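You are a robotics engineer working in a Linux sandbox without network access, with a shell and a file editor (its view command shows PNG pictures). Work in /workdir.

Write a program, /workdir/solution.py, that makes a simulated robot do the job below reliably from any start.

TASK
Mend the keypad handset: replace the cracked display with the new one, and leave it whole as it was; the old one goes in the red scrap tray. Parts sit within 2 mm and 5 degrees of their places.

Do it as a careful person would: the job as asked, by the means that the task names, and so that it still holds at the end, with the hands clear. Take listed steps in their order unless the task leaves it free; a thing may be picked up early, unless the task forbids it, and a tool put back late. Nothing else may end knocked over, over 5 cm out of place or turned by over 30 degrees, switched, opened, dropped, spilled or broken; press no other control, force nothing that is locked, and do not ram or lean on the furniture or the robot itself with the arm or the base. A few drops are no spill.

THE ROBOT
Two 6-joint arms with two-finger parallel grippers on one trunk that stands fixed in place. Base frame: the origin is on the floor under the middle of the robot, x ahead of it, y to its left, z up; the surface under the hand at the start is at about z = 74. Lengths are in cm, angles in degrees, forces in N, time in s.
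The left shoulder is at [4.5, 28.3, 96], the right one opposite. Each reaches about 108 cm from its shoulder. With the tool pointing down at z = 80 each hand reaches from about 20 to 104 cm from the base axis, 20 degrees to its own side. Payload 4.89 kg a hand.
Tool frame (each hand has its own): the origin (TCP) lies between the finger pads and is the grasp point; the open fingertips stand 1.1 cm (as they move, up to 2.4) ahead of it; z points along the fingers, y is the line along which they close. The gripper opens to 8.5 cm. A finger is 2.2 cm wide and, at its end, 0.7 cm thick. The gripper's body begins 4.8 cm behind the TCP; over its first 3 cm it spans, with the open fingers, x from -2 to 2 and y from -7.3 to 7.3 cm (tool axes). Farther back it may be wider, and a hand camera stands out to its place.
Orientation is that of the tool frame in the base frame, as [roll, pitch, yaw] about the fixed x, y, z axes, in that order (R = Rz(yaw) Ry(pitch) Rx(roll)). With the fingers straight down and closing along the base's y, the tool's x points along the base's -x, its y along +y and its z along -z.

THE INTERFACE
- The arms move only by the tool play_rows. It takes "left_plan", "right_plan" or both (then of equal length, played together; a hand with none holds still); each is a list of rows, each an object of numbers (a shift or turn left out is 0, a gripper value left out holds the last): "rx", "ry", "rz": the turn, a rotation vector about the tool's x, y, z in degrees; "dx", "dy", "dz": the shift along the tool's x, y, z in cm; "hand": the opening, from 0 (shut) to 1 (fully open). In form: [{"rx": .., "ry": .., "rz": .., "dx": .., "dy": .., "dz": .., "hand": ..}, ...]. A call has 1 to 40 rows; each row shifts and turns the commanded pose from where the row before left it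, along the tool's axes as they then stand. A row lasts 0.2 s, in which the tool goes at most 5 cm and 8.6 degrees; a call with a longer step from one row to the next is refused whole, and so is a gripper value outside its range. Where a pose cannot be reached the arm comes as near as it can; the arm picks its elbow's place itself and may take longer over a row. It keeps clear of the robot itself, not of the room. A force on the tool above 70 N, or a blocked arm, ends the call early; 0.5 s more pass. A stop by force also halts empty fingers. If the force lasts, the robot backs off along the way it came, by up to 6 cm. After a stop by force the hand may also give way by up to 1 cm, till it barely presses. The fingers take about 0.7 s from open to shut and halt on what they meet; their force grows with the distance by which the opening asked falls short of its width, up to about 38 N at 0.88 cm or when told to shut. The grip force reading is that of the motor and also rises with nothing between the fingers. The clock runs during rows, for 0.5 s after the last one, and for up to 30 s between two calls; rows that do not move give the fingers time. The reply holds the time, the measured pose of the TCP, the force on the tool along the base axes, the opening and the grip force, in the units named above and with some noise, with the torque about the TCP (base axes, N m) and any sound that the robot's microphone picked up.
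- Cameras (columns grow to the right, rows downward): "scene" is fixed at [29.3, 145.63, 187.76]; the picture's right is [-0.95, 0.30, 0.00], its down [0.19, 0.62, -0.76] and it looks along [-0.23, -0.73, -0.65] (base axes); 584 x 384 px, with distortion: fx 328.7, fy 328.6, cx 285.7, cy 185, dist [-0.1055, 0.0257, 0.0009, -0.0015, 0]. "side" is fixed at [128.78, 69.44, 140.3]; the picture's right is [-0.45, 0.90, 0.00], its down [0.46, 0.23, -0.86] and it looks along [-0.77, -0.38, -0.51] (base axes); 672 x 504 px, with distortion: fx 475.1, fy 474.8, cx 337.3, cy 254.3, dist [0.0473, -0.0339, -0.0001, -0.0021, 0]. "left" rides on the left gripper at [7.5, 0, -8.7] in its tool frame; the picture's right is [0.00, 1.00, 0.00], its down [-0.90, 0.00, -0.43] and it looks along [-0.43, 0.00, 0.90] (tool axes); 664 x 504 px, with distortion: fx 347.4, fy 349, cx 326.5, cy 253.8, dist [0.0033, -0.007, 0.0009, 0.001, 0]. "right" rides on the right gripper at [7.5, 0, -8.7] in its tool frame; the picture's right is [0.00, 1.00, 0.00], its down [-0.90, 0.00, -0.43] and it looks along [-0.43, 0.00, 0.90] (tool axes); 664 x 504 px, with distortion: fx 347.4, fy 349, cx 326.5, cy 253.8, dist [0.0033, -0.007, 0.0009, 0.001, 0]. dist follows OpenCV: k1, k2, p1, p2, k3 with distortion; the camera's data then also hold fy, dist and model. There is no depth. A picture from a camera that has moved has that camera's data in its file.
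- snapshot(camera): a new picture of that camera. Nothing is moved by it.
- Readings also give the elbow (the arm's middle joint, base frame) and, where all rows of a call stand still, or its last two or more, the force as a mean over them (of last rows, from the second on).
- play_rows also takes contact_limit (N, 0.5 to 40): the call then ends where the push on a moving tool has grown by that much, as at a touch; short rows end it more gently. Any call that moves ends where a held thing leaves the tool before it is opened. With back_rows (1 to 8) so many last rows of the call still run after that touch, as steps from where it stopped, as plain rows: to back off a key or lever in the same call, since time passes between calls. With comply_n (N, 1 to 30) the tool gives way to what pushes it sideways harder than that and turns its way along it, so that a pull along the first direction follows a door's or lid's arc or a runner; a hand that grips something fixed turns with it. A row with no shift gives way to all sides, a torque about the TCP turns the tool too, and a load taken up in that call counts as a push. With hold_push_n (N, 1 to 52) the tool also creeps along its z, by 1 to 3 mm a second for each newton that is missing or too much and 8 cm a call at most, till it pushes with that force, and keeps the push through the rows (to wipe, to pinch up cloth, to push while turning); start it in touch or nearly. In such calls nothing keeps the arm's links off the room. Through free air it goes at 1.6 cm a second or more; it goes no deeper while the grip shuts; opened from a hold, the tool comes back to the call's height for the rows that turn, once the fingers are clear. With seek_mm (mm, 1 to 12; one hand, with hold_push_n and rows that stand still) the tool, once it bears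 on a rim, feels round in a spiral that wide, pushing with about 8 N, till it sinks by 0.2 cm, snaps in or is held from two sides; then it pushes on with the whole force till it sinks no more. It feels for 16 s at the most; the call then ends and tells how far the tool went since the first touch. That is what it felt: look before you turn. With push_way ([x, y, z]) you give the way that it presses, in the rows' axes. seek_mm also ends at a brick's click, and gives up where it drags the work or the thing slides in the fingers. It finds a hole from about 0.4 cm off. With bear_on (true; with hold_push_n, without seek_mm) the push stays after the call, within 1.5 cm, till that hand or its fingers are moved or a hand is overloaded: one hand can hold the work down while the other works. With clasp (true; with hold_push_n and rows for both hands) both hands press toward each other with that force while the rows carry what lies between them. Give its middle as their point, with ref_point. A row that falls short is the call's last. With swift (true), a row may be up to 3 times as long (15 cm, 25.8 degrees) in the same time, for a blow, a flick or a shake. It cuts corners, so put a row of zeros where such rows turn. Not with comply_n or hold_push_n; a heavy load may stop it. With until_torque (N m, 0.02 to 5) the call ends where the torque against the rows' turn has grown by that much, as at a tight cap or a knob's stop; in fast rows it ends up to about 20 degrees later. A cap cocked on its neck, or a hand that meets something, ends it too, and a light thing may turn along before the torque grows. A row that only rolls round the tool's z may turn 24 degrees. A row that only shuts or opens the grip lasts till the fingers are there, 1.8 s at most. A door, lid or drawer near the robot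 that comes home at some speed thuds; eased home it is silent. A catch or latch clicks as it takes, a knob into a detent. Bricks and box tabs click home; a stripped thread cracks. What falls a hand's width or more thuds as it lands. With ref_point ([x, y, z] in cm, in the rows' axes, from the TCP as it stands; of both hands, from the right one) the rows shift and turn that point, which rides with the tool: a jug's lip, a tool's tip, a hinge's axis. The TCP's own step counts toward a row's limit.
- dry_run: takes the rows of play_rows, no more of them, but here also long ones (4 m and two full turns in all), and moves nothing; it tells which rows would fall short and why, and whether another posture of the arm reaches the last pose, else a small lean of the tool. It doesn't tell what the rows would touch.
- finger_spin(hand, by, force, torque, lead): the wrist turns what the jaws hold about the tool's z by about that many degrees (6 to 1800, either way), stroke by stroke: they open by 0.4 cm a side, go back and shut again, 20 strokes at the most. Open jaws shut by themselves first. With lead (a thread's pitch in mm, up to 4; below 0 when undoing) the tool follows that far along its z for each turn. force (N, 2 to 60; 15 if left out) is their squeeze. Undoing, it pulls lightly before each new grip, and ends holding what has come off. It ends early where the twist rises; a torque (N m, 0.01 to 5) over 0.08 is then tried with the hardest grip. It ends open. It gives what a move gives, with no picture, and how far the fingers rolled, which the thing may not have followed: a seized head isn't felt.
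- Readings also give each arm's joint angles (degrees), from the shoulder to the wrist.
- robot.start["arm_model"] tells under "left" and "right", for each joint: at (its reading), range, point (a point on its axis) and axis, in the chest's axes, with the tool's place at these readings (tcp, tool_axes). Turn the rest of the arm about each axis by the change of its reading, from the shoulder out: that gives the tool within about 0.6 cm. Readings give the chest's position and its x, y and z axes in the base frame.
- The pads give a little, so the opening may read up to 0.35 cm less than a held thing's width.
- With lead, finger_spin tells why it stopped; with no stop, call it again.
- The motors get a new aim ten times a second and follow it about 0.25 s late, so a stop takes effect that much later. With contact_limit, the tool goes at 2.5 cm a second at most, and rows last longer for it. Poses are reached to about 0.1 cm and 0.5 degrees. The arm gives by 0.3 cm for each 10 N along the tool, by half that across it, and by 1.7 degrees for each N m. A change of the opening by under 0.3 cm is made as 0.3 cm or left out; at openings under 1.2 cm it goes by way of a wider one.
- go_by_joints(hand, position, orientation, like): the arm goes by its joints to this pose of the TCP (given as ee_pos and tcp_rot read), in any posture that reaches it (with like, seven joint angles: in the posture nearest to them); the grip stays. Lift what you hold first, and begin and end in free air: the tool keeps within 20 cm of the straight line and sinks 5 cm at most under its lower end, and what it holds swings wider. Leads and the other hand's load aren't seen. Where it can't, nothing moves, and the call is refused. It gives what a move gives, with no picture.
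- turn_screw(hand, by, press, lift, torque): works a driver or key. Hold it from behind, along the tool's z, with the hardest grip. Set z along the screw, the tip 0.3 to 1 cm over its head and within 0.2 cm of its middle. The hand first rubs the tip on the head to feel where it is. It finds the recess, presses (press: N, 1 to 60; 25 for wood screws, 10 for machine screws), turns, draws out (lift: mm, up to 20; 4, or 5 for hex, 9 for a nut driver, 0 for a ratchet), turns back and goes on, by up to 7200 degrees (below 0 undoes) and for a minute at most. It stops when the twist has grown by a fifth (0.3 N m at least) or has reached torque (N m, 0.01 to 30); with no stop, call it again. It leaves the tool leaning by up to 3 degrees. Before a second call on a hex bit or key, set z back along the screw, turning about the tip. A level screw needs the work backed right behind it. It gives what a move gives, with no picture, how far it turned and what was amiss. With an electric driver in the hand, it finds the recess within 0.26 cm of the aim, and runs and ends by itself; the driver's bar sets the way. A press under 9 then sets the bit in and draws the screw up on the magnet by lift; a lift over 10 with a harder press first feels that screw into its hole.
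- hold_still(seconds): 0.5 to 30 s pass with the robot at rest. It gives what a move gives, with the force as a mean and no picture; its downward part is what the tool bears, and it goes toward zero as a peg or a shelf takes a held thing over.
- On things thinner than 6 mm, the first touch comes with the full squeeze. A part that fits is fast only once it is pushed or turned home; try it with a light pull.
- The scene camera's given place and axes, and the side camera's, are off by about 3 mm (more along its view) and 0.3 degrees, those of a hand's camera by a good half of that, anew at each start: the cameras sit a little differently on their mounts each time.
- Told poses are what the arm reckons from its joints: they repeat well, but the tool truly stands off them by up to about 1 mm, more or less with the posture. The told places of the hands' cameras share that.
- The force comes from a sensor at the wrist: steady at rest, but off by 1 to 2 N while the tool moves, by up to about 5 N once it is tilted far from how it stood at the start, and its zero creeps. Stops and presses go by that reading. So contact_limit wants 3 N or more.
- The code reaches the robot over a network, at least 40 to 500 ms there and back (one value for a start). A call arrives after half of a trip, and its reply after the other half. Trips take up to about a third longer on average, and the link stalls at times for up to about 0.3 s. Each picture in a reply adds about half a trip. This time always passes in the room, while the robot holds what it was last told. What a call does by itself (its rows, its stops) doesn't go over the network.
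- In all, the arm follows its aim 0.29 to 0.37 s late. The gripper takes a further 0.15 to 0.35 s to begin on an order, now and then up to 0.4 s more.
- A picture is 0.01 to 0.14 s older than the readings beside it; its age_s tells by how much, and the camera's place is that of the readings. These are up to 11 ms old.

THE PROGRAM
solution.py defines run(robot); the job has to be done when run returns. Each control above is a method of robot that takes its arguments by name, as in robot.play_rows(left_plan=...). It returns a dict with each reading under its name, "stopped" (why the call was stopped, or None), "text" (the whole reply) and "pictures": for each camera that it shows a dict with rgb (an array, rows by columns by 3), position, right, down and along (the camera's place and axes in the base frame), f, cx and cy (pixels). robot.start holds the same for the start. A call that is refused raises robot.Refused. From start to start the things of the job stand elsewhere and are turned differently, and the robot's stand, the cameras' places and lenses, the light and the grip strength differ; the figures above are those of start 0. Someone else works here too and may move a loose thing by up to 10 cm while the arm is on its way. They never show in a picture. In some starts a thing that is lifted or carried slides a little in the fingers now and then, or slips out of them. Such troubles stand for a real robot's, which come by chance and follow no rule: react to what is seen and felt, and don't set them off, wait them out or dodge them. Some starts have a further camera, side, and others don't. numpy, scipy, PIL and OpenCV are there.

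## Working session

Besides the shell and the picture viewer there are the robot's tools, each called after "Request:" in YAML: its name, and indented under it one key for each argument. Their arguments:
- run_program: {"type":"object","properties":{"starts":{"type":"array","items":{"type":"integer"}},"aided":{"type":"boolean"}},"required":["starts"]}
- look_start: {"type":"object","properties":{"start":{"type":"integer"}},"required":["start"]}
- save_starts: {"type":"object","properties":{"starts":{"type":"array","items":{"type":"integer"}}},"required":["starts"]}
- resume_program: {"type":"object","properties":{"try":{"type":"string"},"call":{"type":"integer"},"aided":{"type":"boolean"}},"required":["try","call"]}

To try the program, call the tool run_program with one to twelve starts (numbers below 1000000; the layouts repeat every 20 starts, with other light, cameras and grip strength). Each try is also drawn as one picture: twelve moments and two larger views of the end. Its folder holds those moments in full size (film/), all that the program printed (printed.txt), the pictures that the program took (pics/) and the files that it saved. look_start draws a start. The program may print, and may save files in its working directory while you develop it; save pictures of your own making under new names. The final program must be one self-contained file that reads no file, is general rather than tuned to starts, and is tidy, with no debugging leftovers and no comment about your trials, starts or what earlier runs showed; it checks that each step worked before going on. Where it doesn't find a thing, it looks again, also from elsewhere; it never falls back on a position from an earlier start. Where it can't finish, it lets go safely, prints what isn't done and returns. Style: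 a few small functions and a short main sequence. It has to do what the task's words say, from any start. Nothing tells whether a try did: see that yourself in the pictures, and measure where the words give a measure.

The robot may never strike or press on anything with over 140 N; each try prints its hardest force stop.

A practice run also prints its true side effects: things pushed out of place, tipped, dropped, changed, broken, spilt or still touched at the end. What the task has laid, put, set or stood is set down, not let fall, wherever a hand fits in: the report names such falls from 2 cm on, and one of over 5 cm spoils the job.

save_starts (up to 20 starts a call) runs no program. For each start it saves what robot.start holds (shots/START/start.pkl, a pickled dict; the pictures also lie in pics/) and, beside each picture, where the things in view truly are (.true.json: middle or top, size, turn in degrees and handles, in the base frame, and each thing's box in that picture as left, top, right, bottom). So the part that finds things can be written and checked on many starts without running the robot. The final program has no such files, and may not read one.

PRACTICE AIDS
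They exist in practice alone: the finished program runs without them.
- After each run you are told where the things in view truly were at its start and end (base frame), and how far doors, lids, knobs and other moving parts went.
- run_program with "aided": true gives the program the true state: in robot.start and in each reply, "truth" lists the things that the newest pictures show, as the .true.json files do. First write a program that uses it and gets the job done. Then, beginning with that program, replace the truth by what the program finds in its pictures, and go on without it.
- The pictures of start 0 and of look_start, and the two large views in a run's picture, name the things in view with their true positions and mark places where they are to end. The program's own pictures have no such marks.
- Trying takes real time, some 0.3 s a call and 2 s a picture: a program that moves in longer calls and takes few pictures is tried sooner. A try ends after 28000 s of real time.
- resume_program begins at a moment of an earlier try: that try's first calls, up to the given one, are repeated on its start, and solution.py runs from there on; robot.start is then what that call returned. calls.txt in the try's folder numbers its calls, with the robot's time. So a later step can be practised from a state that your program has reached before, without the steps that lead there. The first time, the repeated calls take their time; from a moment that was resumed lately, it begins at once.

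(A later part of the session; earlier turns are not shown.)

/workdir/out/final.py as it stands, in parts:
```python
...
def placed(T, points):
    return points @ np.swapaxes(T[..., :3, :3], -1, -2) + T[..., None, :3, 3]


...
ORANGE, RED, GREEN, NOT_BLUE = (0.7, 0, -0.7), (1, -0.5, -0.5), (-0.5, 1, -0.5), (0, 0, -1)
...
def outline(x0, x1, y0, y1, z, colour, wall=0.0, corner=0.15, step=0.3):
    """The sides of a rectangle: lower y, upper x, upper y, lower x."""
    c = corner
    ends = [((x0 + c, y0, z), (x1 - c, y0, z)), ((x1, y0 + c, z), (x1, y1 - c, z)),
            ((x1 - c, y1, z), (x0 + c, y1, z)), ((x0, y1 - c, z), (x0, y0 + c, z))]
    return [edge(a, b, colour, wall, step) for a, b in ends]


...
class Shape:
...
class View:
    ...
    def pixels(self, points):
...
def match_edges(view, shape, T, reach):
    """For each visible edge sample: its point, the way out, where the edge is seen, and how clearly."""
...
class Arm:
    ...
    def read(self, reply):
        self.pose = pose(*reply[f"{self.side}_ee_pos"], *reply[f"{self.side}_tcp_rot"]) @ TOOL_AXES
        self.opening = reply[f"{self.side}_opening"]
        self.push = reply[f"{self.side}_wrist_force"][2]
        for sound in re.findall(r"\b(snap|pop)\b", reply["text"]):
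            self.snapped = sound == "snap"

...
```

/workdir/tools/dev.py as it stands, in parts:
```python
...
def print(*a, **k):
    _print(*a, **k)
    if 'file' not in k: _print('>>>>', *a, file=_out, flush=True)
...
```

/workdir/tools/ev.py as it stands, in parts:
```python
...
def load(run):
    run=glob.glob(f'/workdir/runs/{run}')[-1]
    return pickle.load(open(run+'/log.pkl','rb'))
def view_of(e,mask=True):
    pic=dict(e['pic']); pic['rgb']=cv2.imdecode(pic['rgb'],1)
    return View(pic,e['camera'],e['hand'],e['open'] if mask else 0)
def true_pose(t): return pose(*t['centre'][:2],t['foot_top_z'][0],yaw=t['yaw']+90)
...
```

```bash
cd /workdir && cat tools/dev.py tools/ev.py tools/chaos.py && cat tools/stats.py tools/drops.py tools/show.py && ls runs | tail -30 && ls
```

```text
# ================= development harness (not part of the final program) =================
import pickle as _pk, sys as _sys, time as _time, traceback as _tb
np.set_printoptions(precision=2, suppress=True, linewidth=200)
_log, _truth, _out = [], {}, open('dev.txt', 'w')
def _say(*a): print(*a, file=_out, flush=True)
def _true(name):
    t = _truth.get({'scrap tray': 'red scrap tray'}.get(name, name))
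    return None if t is None else (pose(*t['centre'][:2], t['foot_top_z'][0], yaw=t['yaw'] + 90), t['tilt'])
def _stack(): return '>'.join(f.name for f in _tb.extract_stack()[:-2] if f.name[0] not in '_<' and f.filename == _stack.__code__.co_filename and f.name != 'run')
class _Spy:
    def __init__(s, r): s.r, s.start, s.n, s.t = r, r.start, 0, 0
    def __getattr__(s, k): return getattr(s.r, k)
    def snapshot(s, **k):
        rep = s.r.snapshot(**k); s.n += 1; _truth.update({t['name']: t for t in rep.get('truth', [])}); s.seen = [t['name'] for t in rep.get('truth', [])]; return rep
    def play_rows(s, **k):
        rep = s.r.play_rows(**k); s.n += 1; s.t = rep['time']
        ex = [l for l in rep['text'].split('\n') if l.startswith('heard')]
        if rep['stopped'] or ex: _say('   call', s.n, 't%.0f' % s.t, _stack().replace('bring>', '').replace('>go>follow>play', ''), 'F', rep['left_wrist_force'], 'z', rep['left_ee_pos'][2], 'open', rep['left_opening'], (rep['stopped'] or '')[11:].replace('(left hand)','')[:40], *ex)
        return rep
_look = Arm.look
def _spy_look(self):
    v = _look(self); pic = dict(v.lens); pic['rgb'] = cv2.imencode('.png', pic['rgb'], [cv2.IMWRITE_PNG_COMPRESSION, 1])[1]
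    v.no = len(_log); _log.append(dict(tag=_stack(), pic=pic, camera=v.camera, hand=v.hand, open=self.opening, truth=dict(_truth), call=self.robot.n, seen=self.robot.seen, fits=[])); return v
Arm.look = _spy_look
def _wrap(name):
    f = getattr(Finder, name)
    def _w(self, view, thing, *a):
        t0 = _time.time(); T = f(self, view, thing, *a); no = getattr(view, 'no', -1)
        if name == 'track' and 'sight' in _stack(): return T
        s = 'NONE'; tr = _true(thing.name)
        if T is not None:
            q = fit(view, thing.shape, T, (.01,) * 6, 2)[1]
            s = 'q %.2f/%.2f at %s' % (q, likeness(view, thing.shape, T), offset(self.bench.phone, T))
            if thing.seat is not None and near(thing.seat, T, 2.5, 10): s = 'q %.2f/%.2f seat %s' % (q, likeness(view, thing.shape, T), offset(thing.seat, T))
            if tr: s += ' err %s' % offset(tr[0], T)[[0, 1, 2, 5]] + (' tilt %d/%d' % (tr[1], tilt_of(T)) if tr[1] else '')
            if no >= 0: _log[no]['fits'].append((thing.name, T))
        elif tr: s += ' true %s tilt %s' % (offset(self.bench.phone, tr[0]), tr[1])
        _say('#%d c%d' % (no, _log[no]['call']), _stack().replace('bring>', '').replace('look_at_', ''), thing.name, s, '%.1fs' % (_time.time() - t0) if _time.time() - t0 > 1 else '')
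        return T
    setattr(Finder, name, _w)
_wrap('track'); _wrap('sight')
_fs = Bench.free_spot
def _free_spot(self, part, *a):
    t0 = _time.time(); T = _fs(self, part, *a); _say('   spot', part.name, offset(self.phone, T)[[0, 1, 5]], '%.1fs' % (_time.time() - t0)); return T
Bench.free_spot = _free_spot
_cg = Handler.choose_grip
def _choose_grip(self, part):
    t0 = _time.time(); g = _cg(self, part); _say('   grip', part.name, numbers(g.hand), g.width, '%.1f' % g.opening, '%.1fs' % (_time.time() - t0)); return g
Handler.choose_grip = _choose_grip
_print = print
def print(*a, **k):
    _print(*a, **k)
    if 'file' not in k: _print('>>>>', *a, file=_out, flush=True)
_run = run
def run(robot):
    spy = _Spy(robot)
    try: _run(spy)
    finally:
        _pk.dump(_log, open('log.pkl', 'wb')); print('calls', spy.n, 'pictures', len(_log), 'time', spy.t)
import sys,glob,pickle; sys.path.insert(0,'/workdir/tools')
exec(''.join(open(f).read() for f in sorted(glob.glob('/workdir/src/*.py'))))
np.set_printoptions(precision=2,suppress=True,linewidth=170)
def load(run):
    run=glob.glob(f'/workdir/runs/{run}')[-1]
    return pickle.load(open(run+'/log.pkl','rb'))
def view_of(e,mask=True):
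    pic=dict(e['pic']); pic['rgb']=cv2.imdecode(pic['rgb'],1)
    return View(pic,e['camera'],e['hand'],e['open'] if mask else 0)
def true_pose(t): return pose(*t['centre'][:2],t['foot_top_z'][0],yaw=t['yaw']+90)
SH={'front cover':COVER,'inner frame':FRAME,'key mat':KEYS,'cracked display':DISPLAY,'new display':DISPLAY,'red scrap tray':TRAY,'scrap tray':TRAY}
def draw(view,fits,S=1,crop=None,text=''):
    im=(255*(np.clip(view.rgb,0,255)/255)**.85)[...,::-1].astype(np.uint8)
    im=cv2.resize(im,None,fx=S,fy=S,interpolation=cv2.INTER_CUBIC if S>=1 else cv2.INTER_AREA)
    for shape,T in fits:
        if isinstance(shape,str): shape=SH[shape]
        points,out,seen,strength=match_edges(view,shape,T,2); uv=view.pixels(placed(T,points))
        for a,b,s in zip(uv,seen,strength):
            cv2.circle(im,tuple(((a+.5)*S*16-8).astype(int)),14,(0,255,0) if s>.5 and norm(a-b)<.8 else (0,0,255),-1,cv2.LINE_AA,4)
    if crop is not None: c=(np.array(crop)*S).astype(int); im=im[c[1]:c[3],c[0]:c[2]].copy()
    cv2.putText(im,text,(4,14),0,0.45,(0,255,255),1)
    return im
def sheet(ims,name='/workdir/out/a.png',width=1800):
    rows=[[]]
    for im in ims:
        if sum(i.shape[1] for i in rows[-1])+im.shape[1]>width and rows[-1]: rows.append([])
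        rows[-1].append(im[:,:width])
    out=[]; width=max(sum(i.shape[1] for i in r) for r in rows)
    for r in rows:
        h=max(i.shape[0] for i in r); x=np.hstack([np.pad(i,((0,h-i.shape[0]),(0,0),(0,0))) for i in r]); out.append(np.pad(x,((0,0),(0,width-x.shape[1]),(0,0))))
    cv2.imwrite(name,np.vstack(out))

# ---- simulated slips (development only) ----
import os as _os
_CH = dict(p=0.75, most=2, parts=None)
_rng = np.random.default_rng()
_count, _H = {}, []
_hinit = Handler.__init__
def _hi(self, *a): _hinit(self, *a); _H.append(self)
Handler.__init__ = _hi
_follow = Arm.follow
def _chaos_follow(self, poses, **o):
    st = _stack()
    if not _H or 'carry' not in st or len(poses) < 4: return _follow(self, poses, **o)
    h = _H[0]; part = h.held; key = (part.name, st.split('>')[0])
    if _CH['parts'] and not any(p in part.name for p in _CH['parts']): return _follow(self, poses, **o)
    if _count.get(key, 0) >= _CH['most'] or _rng.random() > _CH['p']: return _follow(self, poses, **o)
    rel = h.bench.relief(part, 0.0); fine = [T for a, b in zip([self.aim] + poses, poses) for T in self.line(a, b, 0.25)]
    idx = np.cumsum([len(self.line(a, b, 0.25)) for a, b in zip([self.aim] + poses, poses)])
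    def risky(T):
        P = T @ h.in_hand; c = rel.heights[rel.cells(P[:3, 3])]; pts = placed(P, part.shape.skin[::5]); return rel.heights[rel.cells(pts)].max() > c + 1.2
    ok = [i for i, T in enumerate(fine) if risky(T)]
    if not ok: return _follow(self, poses, **o)
    i = int(_rng.choice(ok)); k = int(np.searchsorted(idx, i + 1)); _count[key] = _count.get(key, 0) + 1
    _follow(self, poses[:k] + [fine[i]], **o)
    _say('   DROP', part.name, 'from', offset(h.bench.phone, self.pose @ h.in_hand)[[0, 1, 2, 5]])
    self.open_to(h.width + 1.0); self.go(raised(self.aim, 0.5)); self.open_to(h.width - 0.7)
    raise Mishap('simulated slip')
Arm.follow = _chaos_follow
import sys,glob,re,numpy as np,collections
np.set_printoptions(precision=2,suppress=True,linewidth=170)
Q=collections.defaultdict(list); S=collections.defaultdict(list); snap=[]
for r in sorted(sum((glob.glob('/workdir/runs/'+a) for a in sys.argv[1:]),[])):
    for l in open(r+'/dev.txt'):
        m=re.match(r'#(\S+) c\d+ (\S+) (key mat|\w+ \w+) q (\S+)/(\S+) (seat|at) \[(.*?)\]( err \[(.*?)\])?( tilt (\d+))?',l)
        if 'NONE' in l and 'lying' not in l: print(r[14:],l[:130].strip())
        if 'heard: snap' in l: snap.append(float(re.search(r'F \[.*, (\S+)\]',l).group(1)))
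        elif 'heard' in l and 'pop' not in l: print(r[14:],l[:150].strip())
        if not m or m[1]=='-1': continue
        e=np.array(m[9].split(),float) if m[9] else np.zeros(4)
        if m[11] and int(m[11])>1: e[2]=0
        Q[m[3],m[2].split('>')[-1]].append([float(m[4])*float(m[5])**(1/3),*abs(e[:3]),abs((e[3]+45)%90-45)])
        if m[2]=='assemble>find' and m[6]=='seat': S[m[3]].append(np.array(m[7].split(),float))
for k,v in sorted(Q.items()): v=np.array(v); print(k,len(v),'qmin %.2f'%v[:,0].min(),'errmax',v[:,1:].max(0))
for k,v in S.items(): v=np.array(v); v=v[np.abs(v[:,:2]).max(1)<.3]; print(k,len(v),'mean',v.mean(0),'max',np.abs(v).max(0))
print('snap',np.sort(snap))
import sys,glob,re
for r in sorted(sum((glob.glob('/workdir/runs/'+a) for a in sys.argv[1:]),[])):
    L=open(r+'/dev.txt').read().split('\n'); print('==',r[14:])
    for i,l in enumerate(L):
        if 'DROP' in l or ('left the tool' in l and 'call' in l):
            n=next((x for x in L[i+1:] if x.startswith('#')),'')
            print(re.sub(r'\s+',' ',l.strip())[:62],'=>',re.sub(r'\s+',' ',re.sub(r' c\d+ \S+ (key mat|\w+ \w+)| err \[.*?\]','',n))[:90])
        elif l.startswith('>>>>') and 'slip' not in l and 'left the tool' not in l and 'calls' not in l: print('   ',l[:100])
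exec(open('/workdir/tools/ev.py').read())
# show.py scale run:idx,idx-idx ...
S=float(sys.argv[1]); ims=[]
for a in sys.argv[2:]:
    run,ids=a.split(':'); log=load(run)
    for p in ids.split(','):
        lo,_,hi=p.partition('~')
        for i in range(int(lo),int(hi or lo)+1):
            if i<len(log): e=log[i]; ims.append(draw(view_of(e),e['fits'],S,text=f"{run} #{i} {e['tag'][-34:]}"))
sheet(ims)
012_start1
012_start2
012_start3
012_start7
013_start1
013_start4
013_start5
013_start6
013_start8
013_start9
014_start0
014_start1
014_start5
014_start8
015_start22
015_start5
016_start0
016_start1
016_start5
016_start8
017_start20
017_start21
017_start22
017_start23
017_start24
017_start25
017_start26
017_start27
017_start28
017_start29
__pycache__
out
pics
runs
shots
solution.py
src
start0
tools
```

```bash
cd /workdir && python tools/stats.py '017*' && grep -h 'scrap tray' runs/017*/dev.txt | awk '{print}' | sed 's/  */ /g' | cut -c1-150 | head -60
```

```text
('cracked display', 'find') 21 qmin 0.96 errmax [0.16 0.18 0.13 0.37]
('cracked display', 'held') 38 qmin 0.93 errmax [0.14 0.2  0.17 0.53]
('cracked display', 'lying') 25 qmin 0.96 errmax [0.16 0.1  0.11 0.31]
('front cover', 'find') 54 qmin 0.93 errmax [0.2  0.13 0.13 0.41]
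('front cover', 'held') 98 qmin 0.97 errmax [0.16 0.12 0.18 0.39]
('front cover', 'lying') 41 qmin 0.95 errmax [0.18 0.11 0.1  0.31]
('inner frame', 'find') 51 qmin 0.91 errmax [0.16 0.12 0.16 0.58]
('inner frame', 'held') 105 qmin 0.95 errmax [0.15 0.13 0.18 0.57]
('inner frame', 'lying') 48 qmin 0.90 errmax [0.19 0.11 0.12 0.57]
('key mat', 'find') 54 qmin 0.82 errmax [0.15 0.16 0.16 0.54]
('key mat', 'held') 104 qmin 0.84 errmax [0.2  0.12 0.12 0.7 ]
('key mat', 'lying') 53 qmin 0.88 errmax [0.15 0.11 0.1  0.56]
('new display', 'find') 32 qmin 0.98 errmax [0.17 0.14 0.12 0.47]
('new display', 'held') 57 qmin 0.94 errmax [0.2  0.13 0.18 0.51]
('new display', 'lying') 21 qmin 0.98 errmax [0.17 0.14 0.11 0.52]
('scrap tray', 'find') 10 qmin 0.81 errmax [0.11 0.09 0.37 0.52]
('scrap tray', 'tray_stays') 19 qmin 0.75 errmax [0.18 0.14 0.22 0.57]
new display 12 mean [ 0.01 -0.01 -0.    0.03 -0.1  -0.05] max [0.07 0.03 0.06 0.64 0.45 0.26]
inner frame 13 mean [-0.02 -0.01  0.02  0.05 -0.   -0.01] max [0.06 0.04 0.06 0.45 0.39 0.38]
key mat 11 mean [-0.02 -0.01 -0.02  0.07 -0.12  0.01] max [0.1  0.08 0.04 0.42 0.33 0.43]
front cover 10 mean [ 0.   -0.   -0.   -0.02  0.01 -0.13] max [0.04 0.03 0.04 0.37 0.29 0.32]
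snap [14.4 17.4 18.7 18.9 19.2 19.2 19.4 20.8 21.  24.6]
#-1 c9 survey scrap tray q 0.93/0.88 at [ 1.72 -16.39 -1.86 -0.69 0.29 97.63] err [ -0.49 -0.06 0.83 -179.75] 1.3s
#4 c11 survey>find scrap tray q 1.00/1.00 at [ 1.82 -16.9 -2.49 -0.57 0.11 97.5 ] err [ 0.02 -0.03 0.2 -179.89] 
#37 c100 throw_out>scrap>tray_stays scrap tray q 1.00/0.85 at [ 1.55 -16.9 -3.27 -0.74 -0.08 96.99] err [ 0.02 -0.07 0.16 -179.94] 
#40 c105 throw_out>scrap>tray_stays scrap tray q 1.00/0.81 at [ 1.55 -16.91 -3.27 -0.8 -0.27 97.04] err [ 0.03 -0.07 0.15 -179.89] 
#-1 c9 survey scrap tray q 0.78/0.94 at [ 0.59 -19.63 -2.82 0.38 -0.48 1.09] err [ -0.1 -0.21 0.55 179.89] 
#4 c11 survey>find scrap tray q 1.00/0.99 at [ 0.54 -19.86 -3.13 0.38 -0.79 1.1 ] err [ -0.04 0.01 0.25 179.9 ] 
#36 c98 throw_out>scrap>tray_stays scrap tray q 0.94/0.89 at [ 0.59 -19.75 -3.24 0.36 -1.16 0.87] err [ -0.01 0.04 0.22 179.71] 
#39 c103 throw_out>scrap>tray_stays scrap tray q 1.00/0.86 at [ 0.56 -19.74 -3.24 0.31 -1.31 1.01] err [ 0.01 0.02 0.21 179.85] 
#-1 c9 survey scrap tray q 1.00/0.86 at [ 6.9 -11.71 -2.99 1.32 -0.07 -104.35] err [ 0.18 0.3 0.44 179.9 ] 1.7s
#4 c11 survey>find scrap tray q 1.00/0.99 at [ 7.14 -11.96 -3.27 1.01 0.12 -104.38] err [ 0. 0.01 0.17 179.87] 
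#36 c98 throw_out>scrap>tray_stays scrap tray q 1.00/0.84 at [ 6.88 -12.02 -3.29 0.86 0.14 -104.15] err [ -0.01 0.06 0.16 179.95] 
#39 c103 throw_out>scrap>tray_stays scrap tray q 1.00/0.81 at [ 6.88 -12.01 -3.27 0.89 -0.05 -104.1 ] err [ -0.01 0.06 0.17 -180. ] 
#-1 c9 survey scrap tray q 0.98/0.88 at [ 1.41 -17.92 -2.22 -1.33 0.86 84.95] err [ 0.28 0.14 0.46 -0.4 ] 
#4 c11 survey>find scrap tray q 0.93/1.00 at [ 1.45 -18.24 -2.47 -1.18 0.86 85.03] err [-0.03 0.08 0.22 -0.32] 
#37 c100 throw_out>scrap>tray_stays scrap tray q 0.96/0.85 at [ 1.4 -18.31 -3.24 -1.17 0.78 84.71] err [-0.04 0.1 0.2 -0.4 ] 
#40 c105 throw_out>scrap>tray_stays scrap tray q 0.86/0.81 at [ 1.38 -18.3 -3.24 -1.28 0.64 84.65] err [-0.02 0.12 0.2 -0.47] 
#-1 c9 survey scrap tray q 0.87/0.87 at [ 3.13 -10.69 -3.11 1.8 -1.41 134.27] err [ -0.09 0.19 0.38 179.93] 
#4 c11 survey>find scrap tray q 0.85/1.00 at [ 3.05 -10.75 -3.12 1.85 -1.1 134.34] err [ -0.1 0.09 0.37 -179.97] 
#36 c98 throw_out>scrap>tray_stays scrap tray q 0.84/0.80 at [ 3.07 -10.85 -3.3 0.61 -0.94 134.12] err [ 0.05 0.14 0.21 -179.97] 
#39 c103 throw_out>scrap>tray_stays scrap tray q 0.83/0.86 at [ 3.08 -10.9 -3.37 0.25 -0.69 134.17] err [ 0.1 0.12 0.13 -179.93] 
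#-1 c9 survey scrap tray q 0.91/0.93 at [ 0.59 -16.96 -2.24 -0.57 0.32 11.23] err [ 0.14 -0.49 0.86 -179.98] 
#4 c11 survey>find scrap tray q 0.97/1.00 at [ 0.72 -17.49 -2.92 -0.35 -0.15 11.17] err [ 0.11 0.06 0.18 179.96] 
#37 c100 throw_out>scrap>tray_stays scrap tray q 0.96/0.89 at [ 0.8 -17.7 -3.27 -1.34 -0.79 10.93] err [ 0.13 0.05 0.12 179.71] 
#40 c105 throw_out>scrap>tray_stays scrap tray q 0.92/0.86 at [ 0.78 -17.69 -3.28 -1.39 -0.85 11. ] err [ 0.15 0.04 0.11 179.78] 
#-1 c9 survey scrap tray q 0.82/0.85 at [ 4.83 -16.51 -2.76 -0.54 0.32 0.02] err [-0.41 0.4 0.7 -0.18] 
#4 c11 survey>find scrap tray q 0.81/1.00 at [ 5.12 -16.92 -3.32 -0.58 0.09 -0.06] err [-0.11 -0.01 0.14 -0.25] 
#38 c102 throw_out>scrap>tray_stays scrap tray q 0.78/0.90 at [ 4.93 -17.01 -3.25 -0.85 -0.61 -0.37] err [-0.13 0.02 0.15 -0.49] 
#41 c107 throw_out>scrap>tray_stays scrap tray q 0.83/0.87 at [ 4.92 -17. -3.28 -0.86 -0.64 -0.19] err [-0.14 0.03 0.11 -0.31] 
#-1 c9 survey scrap tray q 1.00/0.87 at [ 7.04 -9.64 -2.73 1.48 -0.47 -107.54] err [ 0.09 0.27 0.65 -179.31] 
#4 c11 survey>find scrap tray q 0.99/1.00 at [ 7.28 -9.83 -3.14 1.28 -0.34 -107.72] err [ -0.02 -0.01 0.24 -179.48] 
#36 c98 throw_out>scrap>tray_stays scrap tray q 1.00/0.85 at [ 7.2 -9.81 -3.28 0.95 -0.04 -107.51] err [ 0.02 0.05 0.21 -179.43] 
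#-1 c9 survey scrap tray q 1.00/0.88 at [ 8.48 -9.66 -5.02 0.28 0.72 -96.23] err [-0.9 -0.41 -2.13 90.47] 1.4s
#4 c11 survey>find scrap tray q 1.00/1.00 at [ 7.44 -9.97 -2.72 -0.26 -0.12 173.51] err [0.1 0.02 0.17 0.22] 
#37 c100 throw_out>scrap>tray_stays scrap tray q 1.00/0.80 at [ 7.16 -10. -3.26 -0.73 -0.19 173.17] err [ 0.15 -0. 0.16 0.26] 
#40 c105 throw_out>scrap>tray_stays scrap tray q 1.00/0.85 at [ 7.13 -10.01 -3.27 -1.09 -0.16 173.09] err [0.18 0.01 0.15 0.18] 
#-1 c9 survey scrap tray q 0.88/0.85 at [ 3.08 -14.97 -4.72 0.61 0.9 24.08] err [ -0.88 0.56 -1.91 -90.14] 
#4 c11 survey>find scrap tray q 1.00/0.99 at [ 3.18 -13.91 -2.59 1.1 0.03 114.23] err [0.05 0.04 0.21 0.02] 
#40 c113 throw_out>scrap>tray_stays scrap tray q 0.81/0.84 at [ 3.11 -13.98 -3.27 0.71 -0.37 113.93] err [0.01 0.09 0.14 0.01] 
#43 c118 throw_out>scrap>tray_stays scrap tray q 1.00/0.80 at [ 3.13 -13.97 -3.26 0.42 -0.95 114.12] err [0.01 0.06 0.15 0.21] 
```

```bash
cd /workdir && python tools/show.py 1.3 017_start26:4,38 017_start24:4,36
```

```text
(no output)
```

View /workdir/out/a.png

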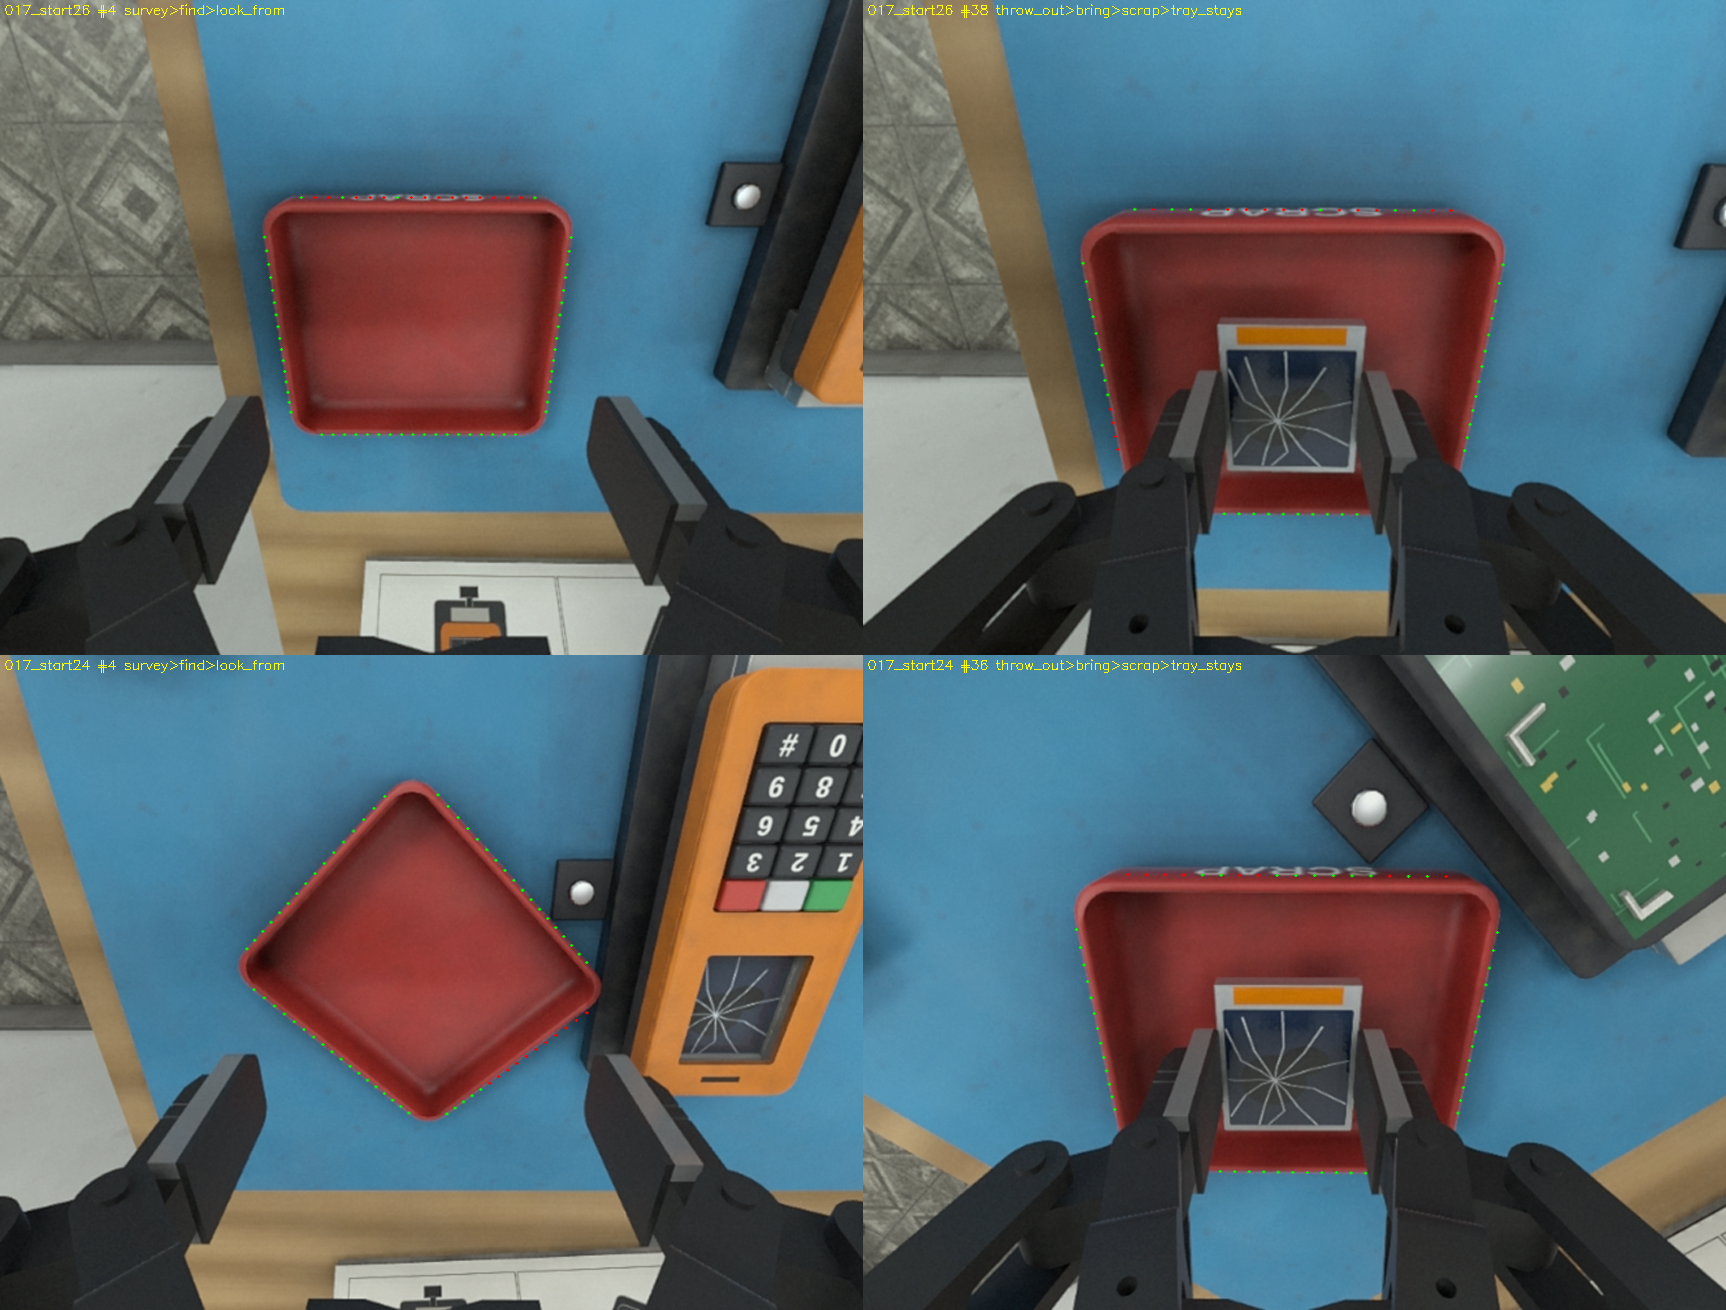

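```bash
cd /workdir && cat > out/tray.py <<'EOF'
exec(open('/workdir/tools/ev.py').read())
data=[]
for r in sorted(glob.glob('/workdir/runs/01[2-7]*')):
    try: log=pickle.load(open(r+'/log.pkl','rb'))
    except Exception as ex: continue
    for i,e in enumerate(log):
        if any(n=='scrap tray' for n,_ in e['fits']) and 'red scrap tray' in e['truth']:
            data.append((r[14:],i,e))
pickle.dump(data,open('out/traydata.pkl','wb')); print(len(data))
t=data[0][2]['truth']['red scrap tray']; print(t)
# silhouette offsets for the true pose, split by facing / not facing
rows=[]
for r,i,e in data:
    v=view_of(e); T=true_pose(e['truth']['red scrap tray'])
    Tf=[T_ for n,T_ in e['fits'] if n=='scrap tray'][-1]
    sh=Shape([],edges=outline(-4.95,4.95,-5.45,5.45,2.15,RED,wall=0,corner=2,step=.5))
    for k,side in enumerate(sh.edges):
        s=Shape([],edges=[side]); p,out,seen,st=match_edges(v,s,T,25)
        if len(p)<5: continue
        eye=np.linalg.solve(T,v.camera[:,3])[:3]; al=np.array(side[0][3:6]); n=np.cross(al,[0,0,1])
        uv=v.pixels(placed(T,p)); uv2=v.pixels(placed(T,p+0.01*n)); per=np.sum((uv2-uv)*out,1)/0.01
        d=np.sum((seen-uv)*out,1)/per
        slope=((eye-p)@n/(eye-p)[:,2]).mean()
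        rows.append((slope,np.median(d),k%2))
rows=np.array(rows)
for lo in np.arange(-1.6,0.8,0.1):
    m=(rows[:,0]>=lo)&(rows[:,0]<lo+.1)
    if m.sum(): print('%.2f'%rows[m,0].mean(),m.sum(),'%.2f +- %.2f'%(np.median(rows[m,1]),rows[m,1].std()))
EOF
python out/tray.py
```

```text
68
{'name': 'red scrap tray', 'centre': [43.3, -13.9, 75.3], 'size': [11.0, 10.0, 2.2], 'yaw': 46.0, 'tilt': 0, 'foot_top_z': [74.2, 76.4]}
-1.42 2 0.19 +- 0.06
-1.34 15 0.20 +- 0.08
-1.29 2 0.12 +- 0.04
-1.13 9 0.14 +- 0.05
-1.07 11 0.14 +- 0.08
-0.81 6 0.13 +- 0.09
-0.77 21 0.10 +- 0.07
-0.63 7 0.08 +- 0.07
-0.55 31 0.06 +- 0.05
-0.45 54 0.07 +- 0.05
-0.35 29 0.05 +- 0.04
-0.23 12 0.05 +- 0.04
-0.17 3 0.07 +- 0.03
-0.03 1 -0.08 +- 0.00
0.05 6 0.06 +- 0.05
0.16 35 0.20 +- 0.05
0.24 28 0.29 +- 0.08
```

```bash
cd /workdir && cat > out/tray2.py <<'EOF'
exec(open('/workdir/tools/ev.py').read())
data=[]
for r in sorted(glob.glob('/workdir/runs/01[2-7]*')):
    try: log=pickle.load(open(r+'/log.pkl','rb'))
    except Exception as ex: continue
    if len(log)<8: continue
    mount=inv(log[6]['hand'])@log[6]['camera']
    for i,e in enumerate(log):
        if 'red scrap tray' in e['truth'] and (i in (1,2,3) or any(n=='scrap tray' for n,_ in e['fits'])):
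            e=dict(e); e['camera']=e['hand']@mount
            if 'red scrap tray' in e['seen']: data.append((r[14:],i,e))
pickle.dump(data,open('out/traydata.pkl','wb')); print(len(data))
rows=[]
for r,i,e in data:
    v=view_of(e); T=true_pose(e['truth']['red scrap tray'])
    sh=Shape([],edges=outline(-5,5,-5.5,5.5,2.2,RED,wall=0,corner=2,step=.5))
    for k,side in enumerate(sh.edges):
        s=Shape([],edges=[side]); p,out,seen,st=match_edges(v,s,T,30)
        if len(p)<5: continue
        eye=np.linalg.solve(T,v.camera[:,3])[:3]; al=np.array(side[0][3:6]); n=np.cross(al,[0,0,1])
        uv=v.pixels(placed(T,p)); uv2=v.pixels(placed(T,p+0.01*n)); per=np.sum((uv2-uv)*out,1)/0.01
        if uv.min()<20 or uv[:,0].max()>640 or uv[:,1].max()>480: continue
        d=np.sum((seen-uv)*out,1)/per
        slope=((eye-p)@n/(eye-p)[:,2]).mean()
        rows.append((slope,np.median(d),k%2))
rows=np.array(rows)
for lo in np.arange(-1.6,1.6,0.1):
    m=(rows[:,0]>=lo)&(rows[:,0]<lo+.1)
    if m.sum(): print('%.2f'%rows[m,0].mean(),m.sum(),'%.2f +- %.2f'%(np.median(rows[m,1]),rows[m,1].std()))
EOF
python out/tray2.py
```

```text
151
-1.43 2 0.06 +- 0.06
-1.35 16 0.06 +- 0.08
-1.29 1 -0.04 +- 0.00
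-1.14 10 0.04 +- 0.05
-1.08 10 0.02 +- 0.08
-0.91 3 -0.03 +- 0.03
-0.82 15 0.04 +- 0.10
-0.75 47 0.01 +- 0.08
-0.65 19 -0.01 +- 0.08
-0.55 38 -0.00 +- 0.05
-0.45 66 -0.01 +- 0.06
-0.34 42 0.00 +- 0.09
-0.24 14 -0.01 +- 0.05
-0.18 7 0.01 +- 0.10
-0.02 12 -0.01 +- 0.13
0.06 31 0.03 +- 0.09
0.15 48 0.15 +- 0.07
0.24 34 0.24 +- 0.10
0.37 29 0.51 +- 0.12
0.43 19 0.60 +- 0.18
0.56 9 0.85 +- 0.23
0.61 1 1.04 +- 0.00
0.75 5 1.22 +- 0.05
0.84 16 1.35 +- 0.38
```

```bash
cd /workdir && grep -n -B7 -A2 "don't get down" runs/016_start1/dev.txt | sed 's/  */ /g' | cut -c1-190; python - <<'EOF'
import json,glob,pickle,numpy as np
for s in range(10):
    f=glob.glob(f'/workdir/shots/{s}/start.pkl')
    if not f: continue
    st=pickle.load(open(f[0],'rb'))
    tj=glob.glob(f'/workdir/shots/{s}/**/*scene.true.json',recursive=True)
    t=json.load(open(tj[0])); t=t if isinstance(t,list) else t.get('things',t)
    d={x['name']:x for x in t}
    print(s,st['left_ee_pos'],st['right_ee_pos'],st['chest position'],d['front cover']['centre'],d['front cover']['yaw'],d['red scrap tray']['centre'],d['new display']['centre'])
EOF
```

```text
17->>>> front cover: simulated slip
18-#11 c34 set_aside>find front cover q 0.95/1.00 at [ -0.64 6.75 -2.91 -10.95 0.45 -8.12] err [ 0.12 -0.04 0.5 -0.11] tilt 11/10 
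19-#12 c36 set_aside>find front cover q 0.88/1.00 at [ -0.66 6.71 -2.91 -10.9 0.42 -8.02] err [ 0.11 -0.08 0.5 -0.02] tilt 11/10 
20- grip front cover [ 3.1 2.24 2.71 -0. 0. -0. ] 1.12 2.3 0.1s
21-#13 c40 set_aside>pick>lying front cover q 1.00/0.94 at [ -0.68 6.76 -2.88 -10.42 0.65 -7.82] err [ 0.09 -0.04 0.54 0.19] tilt 11/10 
22- call 41 t66 set_aside>pick>steer>feel F [0.3, 0.3, 1.1] z 77.88 open 2.37 row 5 : the force on the tool changed by
23-#14 c42 set_aside>pick>lying front cover q 1.00/0.94 at [ -0.68 6.73 -2.88 -10.16 0.72 -7.84] err [ 0.09 -0.06 0.53 0.16] tilt 11/10 
24:>>>> front cover: the fingers don't get down beside it
25-#15 c46 set_aside>find front cover q 0.87/1.00 at [ -0.67 6.72 -2.91 -10.85 0.4 -8.04] err [ 0.09 -0.07 0.51 -0.03] tilt 11/10 
26- grip front cover [ 3.1 2.24 2.71 0. 0. 180. ] 1.12 2.3 0.2s
27-#16 c50 set_aside>pick>lying front cover q 1.00/0.79 at [ -0.72 6.73 -2.85 -10.25 0.55 -7.79] err [ 0.05 -0.07 0.56 0.21] tilt 11/10 
28- call 51 t85 set_aside>pick>steer>feel F [0.1, 0.4, 1.0] z 77.85 open 2.31 row 5 : the force on the tool changed by
29-#17 c52 set_aside>pick>lying front cover q 1.00/0.79 at [ -0.75 6.72 -2.82 -10.4 0.7 -7.79] err [ 0.02 -0.08 0.59 0.21] tilt 11/10 
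30:>>>> front cover: the fingers don't get down beside it
31-#18 c56 set_aside>find front cover q 0.87/1.00 at [ -0.65 6.71 -2.92 -10.93 0.43 -8.01] err [ 0.12 -0.08 0.49 -0. ] tilt 11/10 
32- grip front cover [-3.75 -0. 2.24 -0. 0. -0. ] 5.6 6.8 0.2s
0 [56.58, 22.84, 106.91] [59.85, -25.38, 107.11] [-0.01, 0.01, 96.01] [60.3, 4.0, 78.2] -135.0 [49.6, -9.1, 75.3] [47.0, 4.7, 75.8]
1 [52.0, 20.92, 109.67] [66.39, -33.16, 101.38] [0.01, 0.01, 96.02] [56.8, 0.5, 78.2] -135.0 [43.3, -13.9, 75.3] [44.3, 4.2, 75.8]
2 [63.83, 39.5, 102.88] [68.46, -19.24, 99.39] [-0.0, -0.0, 96.0] [63.9, 7.6, 78.2] -135.0 [60.3, -5.9, 75.3] [42.8, 3.6, 75.8]
3 [65.66, 23.79, 100.92] [72.69, -31.5, 100.01] [-0.01, -0.02, 95.99] [63.9, 0.5, 78.2] -135.0 [52.0, -13.5, 75.3] [50.4, 5.9, 75.8]
4 [70.92, 25.26, 99.53] [51.74, -21.58, 102.81] [0.01, -0.01, 96.0] [60.3, 4.0, 78.2] -135.0 [54.8, -5.8, 75.3] [38.5, -1.9, 75.8]
5 [55.02, 36.27, 109.14] [58.4, -13.77, 100.43] [0.0, 0.01, 95.98] [63.9, 7.6, 78.2] -135.0 [52.0, -5.6, 75.3] [45.3, 4.6, 75.8]
6 [51.49, 22.11, 107.84] [60.78, -35.97, 101.13] [0.0, 0.01, 95.99] [60.3, -3.0, 78.2] -135.0 [51.8, -18.6, 75.3] [47.2, 4.3, 75.8]
7 [60.05, 33.11, 103.38] [60.4, -15.45, 101.56] [0.01, -0.0, 96.01] [44.8, 10.5, 78.2] -90.0 [52.1, 0.6, 75.3] [33.6, -8.2, 75.8]
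8 [48.87, 35.67, 99.65] [57.52, -14.79, 109.57] [0.0, 0.01, 95.99] [67.4, 11.1, 78.2] -135.0 [65.5, -1.1, 75.3] [52.0, 2.3, 75.8]
9 [67.15, 28.18, 102.11] [53.98, -15.16, 100.6] [-0.0, 0.01, 96.0] [60.3, 4.0, 78.2] -135.0 [52.8, -8.1, 75.3] [43.8, 0.5, 75.8]
```

```bash
cd /workdir && python tools/show.py 1.3 016_start1:12,14
```

```text
(no output)
```

View /workdir/out/a.png

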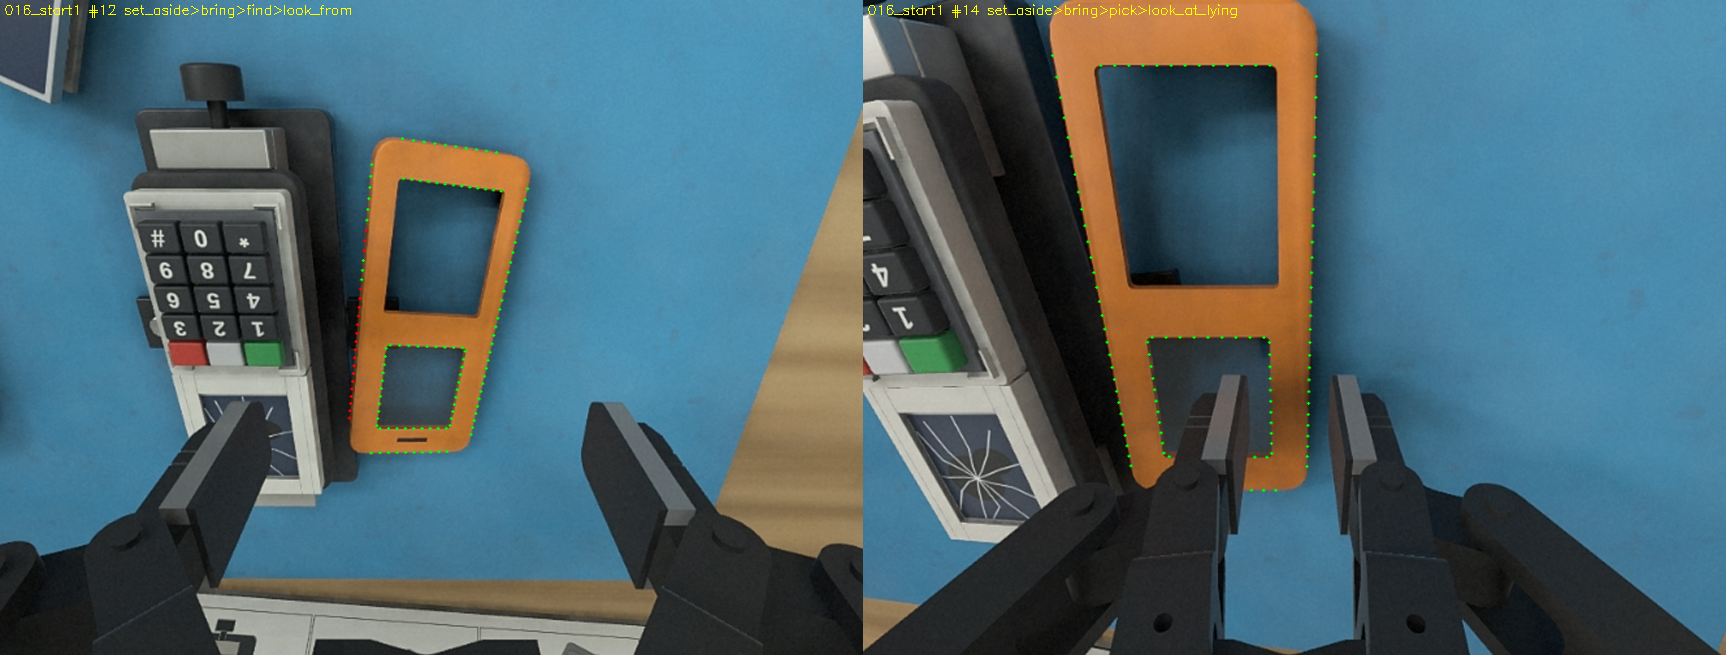

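```bash
cd /workdir && python tools/drops.py '01[3-7]*' | grep -v -e 'front cover' -e 'inner frame' | cut -c1-170
```

```text
== 013_start1
    >>>> The handset is mended.
== 013_start4
call 124 t169 assemble>seat>carry F [-0.7, -0.4, 0.1] z 79.36  => #46 q 1.00/0.95 at [ -8. -15.86 -3.4 -0.09 -0.77 1.41] 
    >>>> The handset is mended.
== 013_start5
    >>>> The handset is mended.
== 013_start6
call 188 t225 assemble>seat>carry F [-0.8, -0.1, 0.1] z 81.47  => #68 q 0.99/1.00 at [-5.19 1.63 0.87 1.91 2.34 -2.94] tilt 3/3 
    >>>> The handset is mended.
== 013_start8
    >>>> Not done: the camera doesn't show the fingers clearly.
== 013_start9
    >>>> The handset is mended.
== 014_start0
DROP key mat from [-6.98 4.45 1.17 0.43] => #19 q 1.00/1.00 at [ -7.47 4.57 -2.77 -18.44 -1.95 8.86] tilt 18/18 
DROP key mat from [-7.4 4.54 -0.54 9.15] => #23 q 1.00/1.00 at [ -6.73 4.83 -2.76 -13.19 2.26 18.93] tilt 13/13 
    >>>> key mat: it isn't where it was
    >>>> key mat: it isn't where it was
    >>>> key mat: it isn't where it was
    >>>> key mat: it isn't where it was
    >>>> Not done: the key mat couldn't be laid on the mat.
== 014_start1
== 014_start5
DROP cracked display from [ 1.1 -14.02 -0.57 8.81] => #49 q 1.00/0.92 at [ 1.02 -14.55 -3. -0.28 -0.04 10.77] 
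== 014_start8
== 015_start22
== 015_start5
== 016_start0
DROP key mat from [ -5.28 2.72 1.2 -48.53] => #29 NONE true [ -5.45 3.11 -3.35 0. 0. -77.26] tilt 69 
    >>>> Not done: the key mat isn't to be seen.
== 016_start1
DROP key mat from [ -7.27 4.98 1.22 -47.8 ] => #30 q 0.92/1.00 at [ -7.8 5.46 -2.57 -10.66 -3.28 -52.57] tilt 11/10 
DROP cracked display from [ 1.44 -13.93 -0.68 83.03] => #59 q 1.00/0.94 at [ 1.53 -12.47 -2.14 -23.8 23.37 88.6 ] tilt 30/30 
DROP cracked display from [ 1.53 -12.45 0.12 86.89] => #63 q 1.00/0.93 at [ 1.96 -12.23 -2.19 -23.89 21.93 92.84] tilt 29/28 
DROP new display from [-4.22 -3.28 1. 23.22] => #77 NONE true [ -2.67 -6.13 -3.41 -0. -0. -162.03] tilt 174 
    >>>> Not done: the new display isn't to be seen.
== 016_start5
DROP key mat from [ -5.7 3.2 1.1 -47.81] => #26 NONE true [ -5.72 3.16 -3.36 0. 0. -73.1 ] tilt 67 
    >>>> Not done: the key mat isn't to be seen.
== 016_start8
call 90 t124 set_aside>put_aside>carry F [0.1, 0.3, 0.4] z 81. => #29 q 1.00/1.00 at [ -2.89 -0.07 0.71 -0.74 0.12 -24.73] 
DROP new display from [ 1.52 -3.52 0.89 66.2 ] => #70 q 1.00/0.96 at [ 0.22 -6.55 -3. 8.25 -6.67 95.91] tilt 10/9 
DROP new display from [ 0.65 -6.67 0.06 63.91] => #76 q 1.00/0.96 at [ 0.08 -6.53 -2.97 8.67 -6.7 96.59] tilt 10/9 
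call 360 t476 assemble>seat>carry F [0.1, 0.0, -0.1] z 78.97 o => #113 q 0.91/1.00 at [ 4.31 10.85 -3.41 -0.46 0.25 -0.39] 
    >>>> The handset is mended.
== 017_start20
    >>>> The handset is mended.
== 017_start21
    >>>> The handset is mended.
== 017_start22
    >>>> The handset is mended.
== 017_start23
call 183 t240 assemble>seat>carry F [-0.6, 0.1, -0.2] z 79.41  => #66 q 1.00/1.00 at [-10.7 9.8 -3.33 -1.26 0.08 -30.9 ] 
    >>>> The handset is mended.
== 017_start24
    >>>> The handset is mended.
== 017_start25
call 152 t295 assemble>seat>carry F [0.2, -0.2, 3.4] z 80.97 o => #55 q 0.91/0.99 at [-1.9 0.21 0.34 -1.76 -4.02 63.91] tilt 4/4 
    >>>> The handset is mended.
== 017_start26
    >>>> The handset is mended.
== 017_start27
call 99 t170 throw_out>scrap>set_down>steer>feel F [0.2, 0.6,  => #37 q 1.00/0.94 at [ 7.26 -10.07 -3.05 -0.41 0.04 -19.06] 
    >>>> The handset is mended.
== 017_start28
call 203 t264 assemble>seat>carry F [0.8, 0.4, -0.1] z 81.54 o => #74 q 0.82/1.00 at [ -4.82 1.66 0.93 -0.16 3.41 -51.61] tilt 3/3 
    >>>> The handset is mended.
== 017_start29
call 97 t164 throw_out>pick F [0.5, -0.3, -0.5] z 80.93 open 3 => #35 q 1.00/0.93 seat [-0.07 -0.01 0.04 -0.26 -0.13 -0.22] 
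    >>>> key mat: it isn't where it was
    >>>> The handset is mended.
```

```bash
cd /workdir && python tools/show.py 0.9 016_start1:77,78,79 016_start0:29,30,32
```

```text
(no output)
```

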